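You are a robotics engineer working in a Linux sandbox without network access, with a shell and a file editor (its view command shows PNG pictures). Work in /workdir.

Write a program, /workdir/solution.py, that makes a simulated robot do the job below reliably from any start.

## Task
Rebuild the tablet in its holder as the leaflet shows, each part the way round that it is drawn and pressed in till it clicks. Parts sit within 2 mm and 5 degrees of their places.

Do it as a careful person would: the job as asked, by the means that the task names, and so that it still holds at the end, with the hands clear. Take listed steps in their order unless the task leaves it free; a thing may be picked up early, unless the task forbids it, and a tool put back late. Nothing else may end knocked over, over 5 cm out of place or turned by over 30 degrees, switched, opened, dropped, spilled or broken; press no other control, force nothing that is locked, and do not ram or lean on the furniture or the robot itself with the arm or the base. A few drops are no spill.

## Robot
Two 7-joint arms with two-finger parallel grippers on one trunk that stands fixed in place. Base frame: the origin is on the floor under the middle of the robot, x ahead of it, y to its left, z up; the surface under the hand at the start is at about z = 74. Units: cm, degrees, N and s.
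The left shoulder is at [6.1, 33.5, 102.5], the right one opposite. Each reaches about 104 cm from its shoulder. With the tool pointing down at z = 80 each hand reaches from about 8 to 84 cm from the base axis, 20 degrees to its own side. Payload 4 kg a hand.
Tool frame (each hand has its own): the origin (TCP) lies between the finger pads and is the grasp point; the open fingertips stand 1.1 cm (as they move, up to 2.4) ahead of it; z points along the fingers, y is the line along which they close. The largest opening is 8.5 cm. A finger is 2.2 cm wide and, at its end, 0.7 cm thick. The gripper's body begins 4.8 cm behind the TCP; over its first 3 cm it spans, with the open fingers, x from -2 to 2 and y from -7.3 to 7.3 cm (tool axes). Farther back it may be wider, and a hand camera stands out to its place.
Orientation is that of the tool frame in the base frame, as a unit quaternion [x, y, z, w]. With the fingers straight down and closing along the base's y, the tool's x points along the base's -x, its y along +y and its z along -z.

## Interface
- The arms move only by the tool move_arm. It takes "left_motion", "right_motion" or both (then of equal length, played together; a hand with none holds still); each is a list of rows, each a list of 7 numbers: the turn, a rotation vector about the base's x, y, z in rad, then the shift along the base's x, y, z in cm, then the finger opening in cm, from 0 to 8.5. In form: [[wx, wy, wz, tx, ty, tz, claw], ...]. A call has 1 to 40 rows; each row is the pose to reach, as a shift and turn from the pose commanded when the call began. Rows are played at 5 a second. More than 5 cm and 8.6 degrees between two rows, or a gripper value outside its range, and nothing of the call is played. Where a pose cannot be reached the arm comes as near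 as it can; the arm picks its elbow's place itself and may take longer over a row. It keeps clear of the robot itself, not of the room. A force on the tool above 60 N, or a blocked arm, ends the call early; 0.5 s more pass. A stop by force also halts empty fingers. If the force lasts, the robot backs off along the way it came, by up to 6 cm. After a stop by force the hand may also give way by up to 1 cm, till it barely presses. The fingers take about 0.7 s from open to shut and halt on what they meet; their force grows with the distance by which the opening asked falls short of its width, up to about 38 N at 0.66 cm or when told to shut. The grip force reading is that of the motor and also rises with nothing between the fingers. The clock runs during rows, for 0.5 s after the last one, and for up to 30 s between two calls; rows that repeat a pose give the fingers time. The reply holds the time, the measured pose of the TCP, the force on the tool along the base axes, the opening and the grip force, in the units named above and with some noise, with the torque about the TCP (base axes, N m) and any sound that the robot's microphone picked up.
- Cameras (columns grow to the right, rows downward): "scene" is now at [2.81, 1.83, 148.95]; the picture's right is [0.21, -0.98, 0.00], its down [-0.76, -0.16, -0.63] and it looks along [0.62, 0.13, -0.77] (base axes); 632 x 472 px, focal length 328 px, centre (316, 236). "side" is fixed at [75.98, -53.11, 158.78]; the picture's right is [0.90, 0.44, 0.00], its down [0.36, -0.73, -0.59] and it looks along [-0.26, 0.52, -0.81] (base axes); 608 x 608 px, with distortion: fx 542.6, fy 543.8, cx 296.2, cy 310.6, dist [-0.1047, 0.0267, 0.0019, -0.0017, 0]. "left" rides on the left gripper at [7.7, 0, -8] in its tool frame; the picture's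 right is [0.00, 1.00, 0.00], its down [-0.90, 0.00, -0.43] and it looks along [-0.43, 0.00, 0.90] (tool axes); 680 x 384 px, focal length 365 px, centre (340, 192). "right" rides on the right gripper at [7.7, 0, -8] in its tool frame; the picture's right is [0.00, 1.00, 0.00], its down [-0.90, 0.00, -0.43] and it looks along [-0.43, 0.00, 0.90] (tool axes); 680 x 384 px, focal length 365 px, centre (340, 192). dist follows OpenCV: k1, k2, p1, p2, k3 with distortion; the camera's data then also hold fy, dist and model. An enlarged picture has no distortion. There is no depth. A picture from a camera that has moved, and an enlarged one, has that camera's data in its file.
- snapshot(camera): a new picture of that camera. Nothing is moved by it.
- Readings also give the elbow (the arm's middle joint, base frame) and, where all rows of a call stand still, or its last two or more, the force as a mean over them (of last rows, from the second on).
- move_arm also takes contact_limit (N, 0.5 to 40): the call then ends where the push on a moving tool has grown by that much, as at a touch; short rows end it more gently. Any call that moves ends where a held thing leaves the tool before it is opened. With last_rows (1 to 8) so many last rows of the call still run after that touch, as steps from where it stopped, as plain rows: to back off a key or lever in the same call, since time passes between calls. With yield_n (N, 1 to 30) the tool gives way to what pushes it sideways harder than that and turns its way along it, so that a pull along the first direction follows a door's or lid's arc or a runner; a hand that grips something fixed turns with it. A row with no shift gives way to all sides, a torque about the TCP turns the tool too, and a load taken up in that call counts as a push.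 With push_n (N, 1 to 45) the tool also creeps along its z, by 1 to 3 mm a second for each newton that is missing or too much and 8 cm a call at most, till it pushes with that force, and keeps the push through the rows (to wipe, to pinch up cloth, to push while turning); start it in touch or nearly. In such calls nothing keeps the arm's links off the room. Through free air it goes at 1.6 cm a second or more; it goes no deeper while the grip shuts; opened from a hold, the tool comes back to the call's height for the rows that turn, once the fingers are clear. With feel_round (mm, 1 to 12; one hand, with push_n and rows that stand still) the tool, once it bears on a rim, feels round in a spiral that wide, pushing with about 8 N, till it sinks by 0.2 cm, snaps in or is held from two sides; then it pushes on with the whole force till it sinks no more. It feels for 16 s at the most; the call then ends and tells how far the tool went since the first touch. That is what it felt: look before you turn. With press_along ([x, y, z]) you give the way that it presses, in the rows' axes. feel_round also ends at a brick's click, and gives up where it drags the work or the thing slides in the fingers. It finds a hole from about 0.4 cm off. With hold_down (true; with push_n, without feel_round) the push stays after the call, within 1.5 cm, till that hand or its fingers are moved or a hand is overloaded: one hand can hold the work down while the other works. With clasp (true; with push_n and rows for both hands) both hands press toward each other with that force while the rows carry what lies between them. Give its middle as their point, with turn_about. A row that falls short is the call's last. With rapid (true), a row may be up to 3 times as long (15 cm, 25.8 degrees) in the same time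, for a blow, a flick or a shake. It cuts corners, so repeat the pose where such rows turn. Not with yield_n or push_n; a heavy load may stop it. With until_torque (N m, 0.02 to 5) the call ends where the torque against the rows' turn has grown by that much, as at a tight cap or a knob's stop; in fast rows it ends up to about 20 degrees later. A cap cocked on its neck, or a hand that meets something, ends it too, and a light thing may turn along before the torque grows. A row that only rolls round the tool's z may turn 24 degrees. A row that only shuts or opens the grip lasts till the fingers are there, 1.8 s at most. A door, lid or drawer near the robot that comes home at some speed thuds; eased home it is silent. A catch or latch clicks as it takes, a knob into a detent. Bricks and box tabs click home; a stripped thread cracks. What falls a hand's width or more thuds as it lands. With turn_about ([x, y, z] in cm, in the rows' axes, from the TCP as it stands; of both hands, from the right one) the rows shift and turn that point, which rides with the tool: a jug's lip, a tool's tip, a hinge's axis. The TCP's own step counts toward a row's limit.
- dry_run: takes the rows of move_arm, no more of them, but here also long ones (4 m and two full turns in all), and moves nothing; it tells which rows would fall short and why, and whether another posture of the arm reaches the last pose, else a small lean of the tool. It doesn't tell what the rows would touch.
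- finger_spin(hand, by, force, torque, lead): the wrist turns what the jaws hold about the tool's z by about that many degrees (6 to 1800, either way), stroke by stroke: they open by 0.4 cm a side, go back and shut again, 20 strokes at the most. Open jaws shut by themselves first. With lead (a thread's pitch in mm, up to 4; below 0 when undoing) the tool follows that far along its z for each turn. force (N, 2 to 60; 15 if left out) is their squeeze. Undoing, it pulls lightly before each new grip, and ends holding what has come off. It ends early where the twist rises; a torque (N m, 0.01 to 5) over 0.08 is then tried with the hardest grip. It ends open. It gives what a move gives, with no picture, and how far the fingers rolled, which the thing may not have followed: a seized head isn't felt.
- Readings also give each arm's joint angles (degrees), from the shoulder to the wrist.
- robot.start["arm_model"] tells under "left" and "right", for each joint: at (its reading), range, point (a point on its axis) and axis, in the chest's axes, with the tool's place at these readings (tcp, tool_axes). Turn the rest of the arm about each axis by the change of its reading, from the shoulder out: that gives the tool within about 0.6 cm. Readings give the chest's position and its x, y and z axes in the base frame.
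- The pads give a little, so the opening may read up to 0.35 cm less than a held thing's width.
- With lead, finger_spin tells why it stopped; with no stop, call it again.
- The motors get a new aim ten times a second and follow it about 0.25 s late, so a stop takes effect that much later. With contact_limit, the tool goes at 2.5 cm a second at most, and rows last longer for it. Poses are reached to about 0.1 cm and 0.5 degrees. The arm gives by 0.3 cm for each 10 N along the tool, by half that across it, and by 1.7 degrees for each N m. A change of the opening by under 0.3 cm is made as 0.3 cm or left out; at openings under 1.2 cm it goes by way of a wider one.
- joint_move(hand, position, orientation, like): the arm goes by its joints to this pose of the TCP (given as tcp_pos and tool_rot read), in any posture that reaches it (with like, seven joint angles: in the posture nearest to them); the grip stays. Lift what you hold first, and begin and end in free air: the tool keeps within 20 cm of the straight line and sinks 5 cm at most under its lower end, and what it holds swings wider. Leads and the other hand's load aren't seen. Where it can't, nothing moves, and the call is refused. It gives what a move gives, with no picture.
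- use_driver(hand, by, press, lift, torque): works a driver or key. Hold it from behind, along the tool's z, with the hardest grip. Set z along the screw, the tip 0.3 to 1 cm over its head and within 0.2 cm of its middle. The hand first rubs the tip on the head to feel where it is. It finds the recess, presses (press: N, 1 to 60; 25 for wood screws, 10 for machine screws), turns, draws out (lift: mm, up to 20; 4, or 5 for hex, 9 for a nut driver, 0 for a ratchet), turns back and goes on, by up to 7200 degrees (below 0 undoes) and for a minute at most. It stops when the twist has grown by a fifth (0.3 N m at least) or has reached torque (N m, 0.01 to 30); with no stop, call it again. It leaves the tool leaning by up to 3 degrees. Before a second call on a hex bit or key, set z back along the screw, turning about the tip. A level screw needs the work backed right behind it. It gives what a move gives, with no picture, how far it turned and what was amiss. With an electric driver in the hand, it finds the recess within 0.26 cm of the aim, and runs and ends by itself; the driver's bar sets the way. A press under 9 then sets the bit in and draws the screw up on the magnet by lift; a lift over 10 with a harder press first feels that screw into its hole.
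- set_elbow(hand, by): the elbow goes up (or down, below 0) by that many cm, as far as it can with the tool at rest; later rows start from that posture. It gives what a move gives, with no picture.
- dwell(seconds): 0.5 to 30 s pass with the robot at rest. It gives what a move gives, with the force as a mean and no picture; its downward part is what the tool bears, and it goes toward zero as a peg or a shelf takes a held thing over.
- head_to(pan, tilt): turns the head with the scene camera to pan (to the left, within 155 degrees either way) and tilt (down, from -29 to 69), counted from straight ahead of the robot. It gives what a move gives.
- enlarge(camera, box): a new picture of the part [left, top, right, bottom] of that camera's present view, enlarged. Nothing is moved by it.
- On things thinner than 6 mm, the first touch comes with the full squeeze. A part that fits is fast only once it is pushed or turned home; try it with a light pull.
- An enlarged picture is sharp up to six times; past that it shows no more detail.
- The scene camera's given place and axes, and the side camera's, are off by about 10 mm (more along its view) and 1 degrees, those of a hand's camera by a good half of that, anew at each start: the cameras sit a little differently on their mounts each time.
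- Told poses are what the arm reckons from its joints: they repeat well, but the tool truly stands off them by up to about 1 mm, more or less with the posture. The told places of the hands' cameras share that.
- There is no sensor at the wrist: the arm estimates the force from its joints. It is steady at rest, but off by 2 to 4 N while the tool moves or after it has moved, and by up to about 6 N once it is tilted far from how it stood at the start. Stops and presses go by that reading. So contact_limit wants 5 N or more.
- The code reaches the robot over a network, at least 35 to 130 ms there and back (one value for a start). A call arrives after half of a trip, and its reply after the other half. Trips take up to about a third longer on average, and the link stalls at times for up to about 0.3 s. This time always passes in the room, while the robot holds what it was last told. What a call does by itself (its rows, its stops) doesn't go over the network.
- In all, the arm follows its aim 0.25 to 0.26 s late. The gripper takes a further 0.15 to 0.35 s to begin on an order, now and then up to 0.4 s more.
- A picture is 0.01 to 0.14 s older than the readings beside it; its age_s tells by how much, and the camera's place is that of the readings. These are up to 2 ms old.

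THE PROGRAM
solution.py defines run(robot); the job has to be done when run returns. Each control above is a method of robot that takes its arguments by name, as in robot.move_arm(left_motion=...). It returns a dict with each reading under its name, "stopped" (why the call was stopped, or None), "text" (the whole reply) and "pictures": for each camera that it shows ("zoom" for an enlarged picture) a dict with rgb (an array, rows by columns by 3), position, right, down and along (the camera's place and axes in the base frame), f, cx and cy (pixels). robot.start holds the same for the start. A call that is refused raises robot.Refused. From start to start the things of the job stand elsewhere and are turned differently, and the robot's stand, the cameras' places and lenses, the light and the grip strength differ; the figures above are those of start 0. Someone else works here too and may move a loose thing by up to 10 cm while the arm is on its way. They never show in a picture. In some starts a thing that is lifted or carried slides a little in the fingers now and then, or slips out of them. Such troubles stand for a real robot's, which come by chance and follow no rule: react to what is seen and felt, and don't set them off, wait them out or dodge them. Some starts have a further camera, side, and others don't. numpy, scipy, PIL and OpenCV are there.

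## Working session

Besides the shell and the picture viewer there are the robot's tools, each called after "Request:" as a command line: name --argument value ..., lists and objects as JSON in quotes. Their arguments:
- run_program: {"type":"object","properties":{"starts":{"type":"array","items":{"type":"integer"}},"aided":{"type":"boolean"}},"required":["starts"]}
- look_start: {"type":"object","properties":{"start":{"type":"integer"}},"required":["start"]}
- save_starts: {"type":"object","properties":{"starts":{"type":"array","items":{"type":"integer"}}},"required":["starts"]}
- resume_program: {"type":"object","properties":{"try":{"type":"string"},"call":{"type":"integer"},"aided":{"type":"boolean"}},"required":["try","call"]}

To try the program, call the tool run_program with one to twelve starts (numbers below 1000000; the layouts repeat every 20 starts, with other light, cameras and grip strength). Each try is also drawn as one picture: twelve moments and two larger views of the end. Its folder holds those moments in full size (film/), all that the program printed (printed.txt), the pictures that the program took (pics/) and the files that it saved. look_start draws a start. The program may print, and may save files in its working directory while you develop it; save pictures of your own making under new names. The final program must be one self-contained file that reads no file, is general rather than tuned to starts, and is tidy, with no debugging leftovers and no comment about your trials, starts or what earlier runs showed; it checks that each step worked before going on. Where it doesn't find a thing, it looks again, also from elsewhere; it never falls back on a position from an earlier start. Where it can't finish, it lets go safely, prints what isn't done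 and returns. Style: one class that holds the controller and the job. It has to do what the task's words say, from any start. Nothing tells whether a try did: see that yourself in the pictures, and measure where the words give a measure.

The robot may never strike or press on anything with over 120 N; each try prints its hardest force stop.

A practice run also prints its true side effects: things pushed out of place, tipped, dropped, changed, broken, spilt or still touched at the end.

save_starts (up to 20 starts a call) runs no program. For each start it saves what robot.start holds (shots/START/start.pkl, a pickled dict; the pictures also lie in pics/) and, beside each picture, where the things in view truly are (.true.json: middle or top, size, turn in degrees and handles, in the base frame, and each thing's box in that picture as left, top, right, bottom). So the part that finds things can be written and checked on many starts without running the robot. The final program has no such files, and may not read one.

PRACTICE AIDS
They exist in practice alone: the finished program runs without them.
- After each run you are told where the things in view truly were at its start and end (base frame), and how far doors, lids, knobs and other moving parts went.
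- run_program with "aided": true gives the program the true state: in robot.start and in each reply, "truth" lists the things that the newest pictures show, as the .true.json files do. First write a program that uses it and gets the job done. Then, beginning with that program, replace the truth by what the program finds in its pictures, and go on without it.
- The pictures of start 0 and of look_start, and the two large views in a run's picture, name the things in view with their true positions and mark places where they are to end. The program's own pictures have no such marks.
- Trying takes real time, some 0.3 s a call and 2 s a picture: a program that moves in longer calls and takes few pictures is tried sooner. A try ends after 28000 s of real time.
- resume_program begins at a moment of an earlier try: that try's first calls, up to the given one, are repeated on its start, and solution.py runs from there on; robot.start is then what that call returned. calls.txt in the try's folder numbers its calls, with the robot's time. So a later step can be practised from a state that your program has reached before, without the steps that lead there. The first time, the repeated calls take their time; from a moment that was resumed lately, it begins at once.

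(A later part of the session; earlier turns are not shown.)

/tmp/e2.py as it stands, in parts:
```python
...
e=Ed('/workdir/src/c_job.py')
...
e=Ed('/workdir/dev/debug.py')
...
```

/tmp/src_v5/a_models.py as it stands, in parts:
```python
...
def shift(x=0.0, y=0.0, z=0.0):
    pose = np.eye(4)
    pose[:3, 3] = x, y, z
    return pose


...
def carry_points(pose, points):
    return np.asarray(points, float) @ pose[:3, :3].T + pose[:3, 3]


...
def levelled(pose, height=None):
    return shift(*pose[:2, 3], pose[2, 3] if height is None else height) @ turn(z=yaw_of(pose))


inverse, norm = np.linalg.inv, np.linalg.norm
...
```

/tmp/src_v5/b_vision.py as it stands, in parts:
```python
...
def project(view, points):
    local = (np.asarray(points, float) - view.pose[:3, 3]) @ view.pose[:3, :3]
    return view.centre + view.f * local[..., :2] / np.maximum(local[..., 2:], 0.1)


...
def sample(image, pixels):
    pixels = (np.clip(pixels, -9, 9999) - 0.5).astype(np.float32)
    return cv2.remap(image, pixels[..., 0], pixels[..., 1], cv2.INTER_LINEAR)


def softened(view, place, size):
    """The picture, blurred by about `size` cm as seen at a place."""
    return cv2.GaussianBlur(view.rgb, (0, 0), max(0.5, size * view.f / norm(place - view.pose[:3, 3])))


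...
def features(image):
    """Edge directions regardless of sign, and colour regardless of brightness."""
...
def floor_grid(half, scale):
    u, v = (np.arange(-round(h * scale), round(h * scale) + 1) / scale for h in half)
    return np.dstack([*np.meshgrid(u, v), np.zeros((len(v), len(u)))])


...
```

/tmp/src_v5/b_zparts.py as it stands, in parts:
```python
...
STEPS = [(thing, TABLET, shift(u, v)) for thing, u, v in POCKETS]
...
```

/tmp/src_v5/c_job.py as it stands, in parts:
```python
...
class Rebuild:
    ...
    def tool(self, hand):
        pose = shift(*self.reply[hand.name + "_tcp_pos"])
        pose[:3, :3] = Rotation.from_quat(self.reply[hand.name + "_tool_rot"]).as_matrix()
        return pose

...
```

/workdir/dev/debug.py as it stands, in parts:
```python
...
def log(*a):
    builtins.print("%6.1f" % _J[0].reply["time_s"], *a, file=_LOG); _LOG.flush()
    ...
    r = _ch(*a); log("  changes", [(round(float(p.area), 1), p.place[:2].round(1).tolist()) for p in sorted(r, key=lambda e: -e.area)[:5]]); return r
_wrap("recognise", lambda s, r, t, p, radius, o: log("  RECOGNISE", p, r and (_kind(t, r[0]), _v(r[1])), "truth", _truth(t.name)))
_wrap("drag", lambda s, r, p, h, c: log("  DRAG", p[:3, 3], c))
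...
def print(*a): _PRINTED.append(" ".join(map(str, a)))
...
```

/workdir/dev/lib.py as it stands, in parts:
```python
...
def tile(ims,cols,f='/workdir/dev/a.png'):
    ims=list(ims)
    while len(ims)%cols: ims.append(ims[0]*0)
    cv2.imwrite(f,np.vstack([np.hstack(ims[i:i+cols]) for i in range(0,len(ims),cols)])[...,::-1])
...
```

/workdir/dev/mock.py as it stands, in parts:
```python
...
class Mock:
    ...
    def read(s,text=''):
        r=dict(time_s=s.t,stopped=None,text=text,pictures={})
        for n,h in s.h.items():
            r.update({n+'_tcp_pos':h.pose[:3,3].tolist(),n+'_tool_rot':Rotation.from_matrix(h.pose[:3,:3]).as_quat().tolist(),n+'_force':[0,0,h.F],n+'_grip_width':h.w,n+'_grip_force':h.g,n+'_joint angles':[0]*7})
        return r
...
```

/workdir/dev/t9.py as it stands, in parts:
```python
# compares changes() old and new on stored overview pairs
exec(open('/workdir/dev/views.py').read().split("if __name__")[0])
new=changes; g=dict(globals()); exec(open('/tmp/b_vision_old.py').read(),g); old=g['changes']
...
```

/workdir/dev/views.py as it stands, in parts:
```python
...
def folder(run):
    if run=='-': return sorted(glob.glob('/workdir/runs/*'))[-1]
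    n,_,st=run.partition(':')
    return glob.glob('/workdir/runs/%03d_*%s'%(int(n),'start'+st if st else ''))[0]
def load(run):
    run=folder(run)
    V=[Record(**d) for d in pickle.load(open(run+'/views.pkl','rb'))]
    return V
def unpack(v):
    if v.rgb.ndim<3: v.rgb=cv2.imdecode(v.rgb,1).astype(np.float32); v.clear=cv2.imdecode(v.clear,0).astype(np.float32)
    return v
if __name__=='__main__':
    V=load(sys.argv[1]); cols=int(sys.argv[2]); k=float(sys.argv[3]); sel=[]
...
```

```bash
cd /workdir && cat > dev/t10.py <<'EOF'
# offline test of the lift guard
exec(open('/workdir/dev/views.py').read().split("if __name__")[0])
P={p.name:p for p,_,_ in STEPS}; pairs=[]
for run in sys.argv[1:]:
    V=load(run); L=[l.split() for l in open(folder(run)+'/log.txt')]
    steps=[(float(w[0]),int(w[2])) for w in L if len(w)>2 and w[1]=='STEP']
    G=[v for v in V if ' grasp ' in v.tag]
    for a,b in zip(G,G[1:]):
        if b.t-a.t<3 and 0.3<b.tool[2,3]-a.tool[2,3]<2: pairs.append((run,[s for t,s in steps if t<=a.t][-1],a,b))
pickle.dump(pairs,open('/tmp/pairs.pkl','wb')); print(len(pairs))
EOF
python3 dev/t10.py 35:121 35:126 35:133 35:137; cat > /tmp/t11.py <<'EOF'
exec(open('/workdir/dev/views.py').read().split("if __name__")[0])
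pairs=pickle.load(open('/tmp/pairs.pkl','rb')); out=[]
for run,s,a,b in pairs:
    unpack(a); unpack(b); thing=STEPS[s][0]
    pose=levelled(a.tool@shift(z=2.35)); rise=b.tool@inverse(a.tool)
    ground=carry_points(pose,floor_grid(thing.half.max()+np.array([3.5,3.5]),8))
    def E(v,pts):
        px=project(v,pts); return features(sample(softened(v,pose[:3,3],0.06),px))[0], cv2.erode(sample(v.clear,px),np.ones((5,5)))>0.99
    (e0,c0),(e1,c1),(e2,c2)=E(a,ground),E(b,ground),E(b,carry_points(rise,ground)); c=c0&c1&c2
    st,ro=[np.sum((e0-e)[c]**2) for e in (e1,e2)]
    out.append((st/(ro+3),run,s,int(a.t),st,ro,a,b))
out.sort(key=lambda e:-e[0])
for o in out[:16]: print('%.2f'%o[0],o[1:4],'%.0f %.0f'%o[4:6])
print(np.percentile([o[0] for o in out],[10,50,75,90]))
ims=[]
for o in out[:8]:
    for v in o[6:]:
        im=cv2.resize(v.rgb.astype(np.uint8),None,fx=.5,fy=.5,interpolation=cv2.INTER_AREA); cv2.putText(im,'%s #%d %d'%o[1:4],(3,14),0,0.45,(255,255,0),1); ims.append(im)
tile(ims,4)
EOF
python3 /tmp/t11.py
```

```text
182
2.40 ('35:121', 10, 2747) 85 32
1.75 ('35:121', 10, 2754) 56 29
0.82 ('35:121', 4, 695) 3 1
0.71 ('35:126', 7, 1507) 4 3
0.67 ('35:126', 7, 1401) 3 2
0.62 ('35:137', 2, 451) 3 3
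0.48 ('35:137', 7, 1653) 14 25
0.47 ('35:133', 11, 1664) 3 3
0.45 ('35:137', 16, 2594) 27 56
0.42 ('35:121', 10, 2794) 174 407
0.42 ('35:133', 4, 800) 11 24
0.41 ('35:126', 9, 1871) 8 17
0.39 ('35:121', 11, 3105) 100 254
0.37 ('35:137', 3, 1032) 205 551
0.36 ('35:121', 4, 826) 14 37
0.35 ('35:133', 5, 926) 14 38
[0.065 0.156 0.225 0.327]
```

View /workdir/dev/a.png

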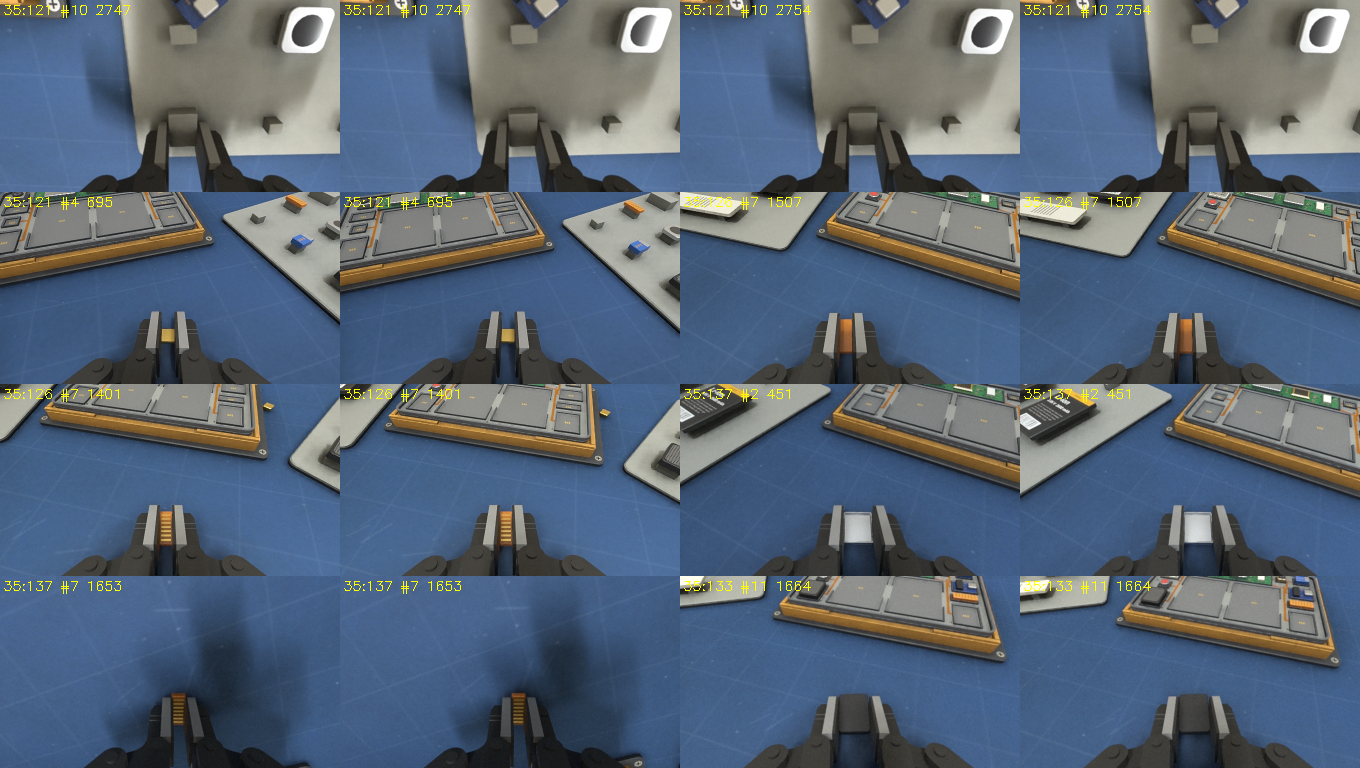

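```bash
cd /workdir && cat > dev/st.sh <<'EOF'
#!/bin/bash
# usage: st.sh RUN:START STEP [lines] [skip]  -> condensed log of a step
n=${1%%:*}; st=${1#*:}; awk -v s=$2 '/ STEP /{on=($3==s)} on' /workdir/runs/$(printf %03d $n)_*start$st/log.txt | grep "RECOG\|GRIPS\|'feel\|'grasp\|DRAW\|'draw\|CHECK\|fit_part\|PRESS\|measured \[" | sed -E "s/np.float64//g; s/ +/ /g; s/\[ /[/g; s/ \]/]/g; s/ q \[.*//; s/array//; s/RECOGNISE \[[^]]*\]/REC/; s/ half.*//; s/-?0\. /0 /g; s/['(),]//g; s/!! fit_part/!!/" | cut -c1-115 | tail -n +${4:-1} | head -${3:-30}
EOF
chmod +x dev/st.sh; dev/st.sh 35:126 4 30 6; python3 dev/why.py "grip missed" 35:126 35:137 35:133 35:121 s=0,3,4,7 n=2 cols=4 k=0.5 >/dev/null
```

```text
 724.4 REC None truth [[71.6 -0.9 74.3] 150.0 180]
 737.2 REC DOWN [71.87 -0.92 74.16 26.92 -7.76 -120.44] truth [[71.6 -0.9 74.3] 150.0 180]
 737.2 GRIPS 0 [v+0.8 v+0.0 u+0.8 v-0.8 u+0.0 u-0.8]
 748.5 [feel] r err [0 0 0.] F [-0.6 0.5 2.5] w 1.87 0.1
 749.9 [grasp] r err [0.07 0.04 0.19] F [-0.5 1. 4.2] w 0.0 35.6
 749.9 !! the grip missed it
 768.5 REC DOWN [72.41 -1.07 78.07 0  0  -120.26] truth [[71.9 -0.7 74.3] 150.0 180]
 768.5 GRIPS 1 [v+0.8 v+0.0 u+0.0 u+0.8 u-0.8 v-0.8]
 780.4 [feel] r err [-0.06 0.04 -0.02] F [-0.1 0.4 1.5] w 1.8 0.1
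 782.4 [grasp] r err [-0.05 0.04 0.03] F [-0.4 0.8 1.5] w 0.4 0.2
 782.4 !! the grip missed it
 799.7 REC DOWN [71.97 -0.71 74.08 0  0  -120.56] truth [[71.9 -0.7 74.3] 150.0 180]
 799.7 GRIPS 2 [v+0.8 v+0.0 u+0.8 u+0.0 u-0.8 v-0.8]
 805.5 [draw] r err [-0.05 -0.02 -0.05] F [-0.9 1.6 1.9] w 0.0 27.0
 809.1 [feel] r err [0.03 0.04 0.33] F [-0.6 1.1 6.3] w 0.0 36.8
 810.1 [draw] r err [0.07 0.06 0.47] F [-0.6 1. 8.2] w 0.0 37.1
 813.3 [draw] r err [0.03 -0.05 -0.01] F [0.6 1.7 2.] w 0.0 26.3
 815.5 DRAW [-1.84 -1.84] 0.5
 815.5 !! it had to be drawn clear
 833.0 REC DOWN [72.33 -0.98 78.09 0  0  -120.71] truth [[71.8 -0.6 74.3] 150.0 180]
 833.0 GRIPS 3 [v+0.8 v+0.0 u+0.8 u+0.0 u-0.8 v-0.8]
 852.8 [feel] l err [0 -0.01 -0.01] F [-1.1 0 0.6] w 1.8 0.0
 854.6 [grasp] l err [-0.02 0.03 -0.03] F [-1.1 -0.1 0.5] w 0.43 0.1
 854.6 !! the grip missed it
 869.9 REC DOWN [71.93 -0.58 74.15 0  0  -120.68] truth [[71.8 -0.6 74.3] 150.0 180]
 869.9 GRIPS 4 [v+0.8 v+0.0 u+0.0 u+0.8 u-0.8 v-0.8]
 887.8 [feel] l err [0 0 0.] F [-1.5 -1.1 0.6] w 1.8 0.0
 887.8 !! there is no room for the fingers
 903.2 REC DOWN [72.2  -0.61 73.8  32.08 -15.04 -118.05] truth [[71.8 -0.6 74.3] 150.0 180]
 903.2 GRIPS 5 [v+0.8 v+0.0 u-0.8 u+0.0 v-0.8 u+0.8]
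```

View /workdir/dev/a.png

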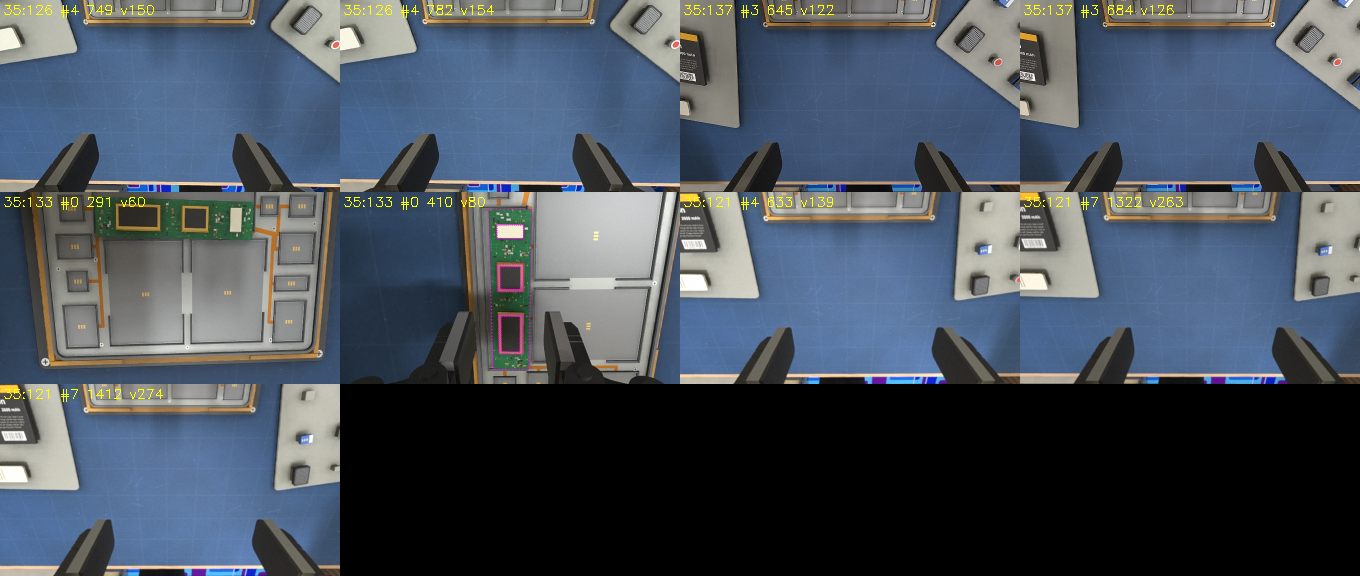

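```bash
cd /workdir && cat > dev/rv.py <<'EOF'
# usage: rv.py RUN:START T [RUN:START T ...] -> the pair of recognise pictures last taken before T
exec(open('/workdir/dev/views.py').read().split("if __name__")[0])
ims=[]; C={}
for run,t in zip(sys.argv[1::2],sys.argv[2::2]):
    if run not in C: C={run:load(run)}
    for v in [v for v in C[run] if ' recognise ' in v.tag and v.t<=float(t)+.1][-2:]:
        unpack(v); im=cv2.resize(v.rgb.astype(np.uint8),None,fx=.5,fy=.5,interpolation=cv2.INTER_AREA)
        cs,_=cv2.findContours(cv2.resize(v.clear,im.shape[1::-1]).astype(np.uint8),cv2.RETR_LIST,cv2.CHAIN_APPROX_SIMPLE); cv2.drawContours(im,cs,-1,(0,160,0),1)
        cv2.putText(im,'%s %d %s'%(run,v.t,v.pose[:3,3].round()),(3,14),0,0.42,(255,255,0),1); ims.append(im)
tile(ims,4)
EOF
for a in "121 8" "126 16" "126 8" "137 3" "133 11"; do set -- $a; dev/st.sh 35:$1 $2 200 | grep REC | head -3; done; python3 dev/rv.py 35:126 724.4 35:126 768.5 35:126 833 35:126 903.2
```

```text
1791.2 REC None truth [[58.8 -21.8 75.5] -130.0 56]
1794.5 REC None truth [[58.8 -21.8 75.5] -130.0 56]
1798.1 REC None truth [[58.8 -21.8 75.5] -130.0 56]
2854.3 REC None truth [[64.1 -12.5 75.5] -124.0 53]
2946.2 REC None truth [[64.1 -12.5 75.5] -124.0 53]
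2949.1 REC None truth [[64.1 -12.5 75.5] -124.0 53]
1679.3 REC None truth [[58.1 -14.0 75.6] -120.0 45]
1690.2 REC None truth [[58.1 -14.0 75.6] -120.0 45]
1700.2 REC None truth [[58.1 -14.0 75.6] -120.0 45]
 631.8 REC EDGE [77.64 13.48 75.99 0  0  -0.78] truth [[77.7 13.3 74.7] -90.0 90]
 671.5 REC EDGE [78.28 13.49 76.27 0.34 -23.93 0.02] truth [[77.7 13.3 74.7] -90.0 90]
 708.9 REC None truth [[77.7 13.3 74.7] -90.0 90]
1558.6 REC None truth [[69.6 -9.8 75.1] -59.0 90 [66.2 15.0 76.3] -89.0 0]
1562.6 REC None truth [[69.6 -9.8 75.1] -59.0 90 [66.2 15.0 76.3] -89.0 0]
1574.5 REC None truth [[69.6 -9.8 75.1] -59.0 90 [66.2 15.0 76.3] -89.0 0]
```

View /workdir/dev/a.png

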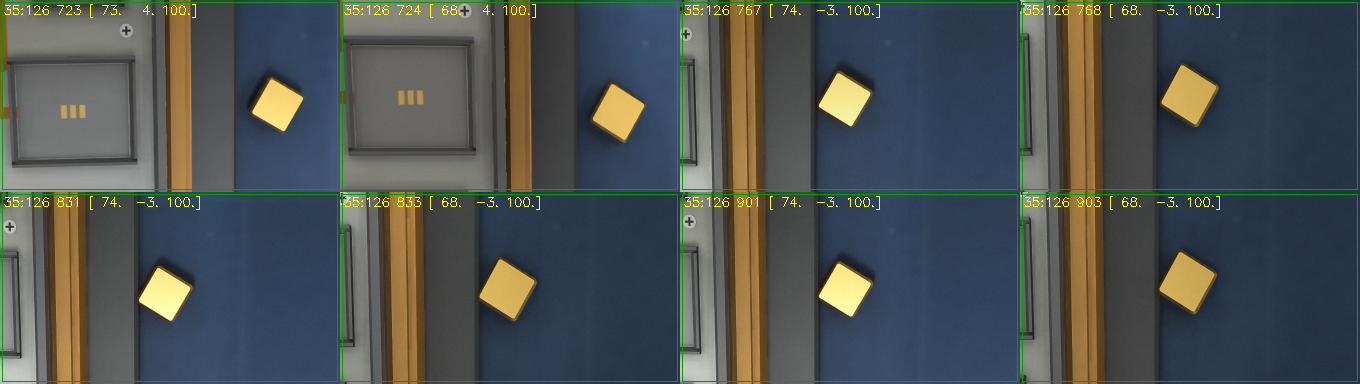

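```bash
cd /workdir && wc -l src/*.py dev/*.py && cat src/a_models.py
```

```text
    81 src/a_models.py
   307 src/b_vision.py
    99 src/b_zparts.py
   957 src/c_job.py
    39 dev/ba.py
    55 dev/base.py
     7 dev/build.py
   136 dev/debug.py
    19 dev/drops.py
     7 dev/ed.py
    21 dev/lib.py
    15 dev/m.py
    14 dev/meas.py
    92 dev/mock.py
    20 dev/p1.py
    30 dev/p_boss.py
    10 dev/p_cover.py
    24 dev/p_drop.py
    15 dev/p_flip.py
    27 dev/recs.py
    10 dev/rv.py
    13 dev/sheet.py
    10 dev/show.py
    16 dev/sum.py
    31 dev/t1.py
    10 dev/t10.py
     9 dev/t2.py
    15 dev/t3.py
    11 dev/t4.py
     4 dev/t5.py
    16 dev/t6.py
     8 dev/t7.py
    32 dev/t8.py
    16 dev/t8n.py
    23 dev/t8r.py
    12 dev/t9.py
    16 dev/top.py
    15 dev/top2.py
     4 dev/tr.py
    42 dev/v.py
    26 dev/views.py
    19 dev/why.py
  2333 total
"""Rebuilds a tablet in its holder with two arms that are guided by their hand cameras.

Lengths are in cm, angles in degrees and poses are 4x4 matrices. A thing's own frame has
u to the right and v up as the leaflet draws it, and its origin under its middle.
"""
import itertools
from contextlib import suppress
from types import SimpleNamespace as Record

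import cv2
import numpy as np
from scipy.optimize import least_squares
from scipy.spatial.transform import Rotation


# ---------------------------------------------------------------- poses

def shift(x=0.0, y=0.0, z=0.0):
    pose = np.eye(4)
    pose[:3, 3] = x, y, z
    return pose


def turn(x=0.0, y=0.0, z=0.0):
    pose = np.eye(4)
    pose[:3, :3] = Rotation.from_rotvec([x, y, z], degrees=True).as_matrix()
    return pose


def from_vector(vector):
    return shift(*vector[:3]) @ turn(*vector[3:])


def to_vector(pose):
    return np.r_[pose[:3, 3], Rotation.from_matrix(pose[:3, :3]).as_rotvec(degrees=True)]


def carry_points(pose, points):
    return np.asarray(points, float) @ pose[:3, :3].T + pose[:3, 3]


def yaw_of(pose):
    return np.degrees(np.arctan2(pose[1, 0], pose[0, 0]))


def tilt_of(pose):
    return np.degrees(np.arccos(np.clip(pose[2, 2], -1, 1)))


def levelled(pose, height=None):
    return shift(*pose[:2, 3], pose[2, 3] if height is None else height) @ turn(z=yaw_of(pose))


inverse, norm = np.linalg.inv, np.linalg.norm


# ---------------------------------------------------------------- what the things look like

SILVER, GREY, DARK, BLACK = (195, 197, 200), (130, 131, 136), (65, 65, 68), (25, 25, 28)
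GOLD, ORANGE, RED, CREAM = (215, 175, 75), (205, 125, 45), (195, 55, 50), (225, 220, 205)
BLUE, NAVY, GREEN, TEAL = (55, 88, 170), (40, 48, 85), (50, 122, 75), (65, 135, 115)


def box(u, v, width, depth, top, colour, corner=0.0, foot=None):
    """A rounded rectangle at the height `top`; with `foot` it has sides that reach down to there."""
    return Record(middle=np.array([u, v]), half=np.array([width, depth]) / 2, top=top,
                  colour=colour, corner=corner, foot=foot)


def disc(u, v, radius, top, colour, foot=None):
    return box(u, v, 2 * radius, 2 * radius, top, colour, radius, foot)


def shield_shapes(width):
    holes = [disc(u * (width / 2 - 0.4), v, 0.06, 0.4, DARK) for u in (-1, 1) for v in (-0.6, 0.6)]
    return [box(0, 0, width, 2.0, 0.4, SILVER, 0.08, 0)] + holes


def camera_shapes(width, body, top, colour):
    return [box(0, 0, width, width, body, colour, 0.1, 0), disc(0, 0, 0.42 * width, top, DARK),
            disc(0, 0, 0.26 * width, top, NAVY), disc(0, 0, 0.105 * width, top, BLACK)]
```

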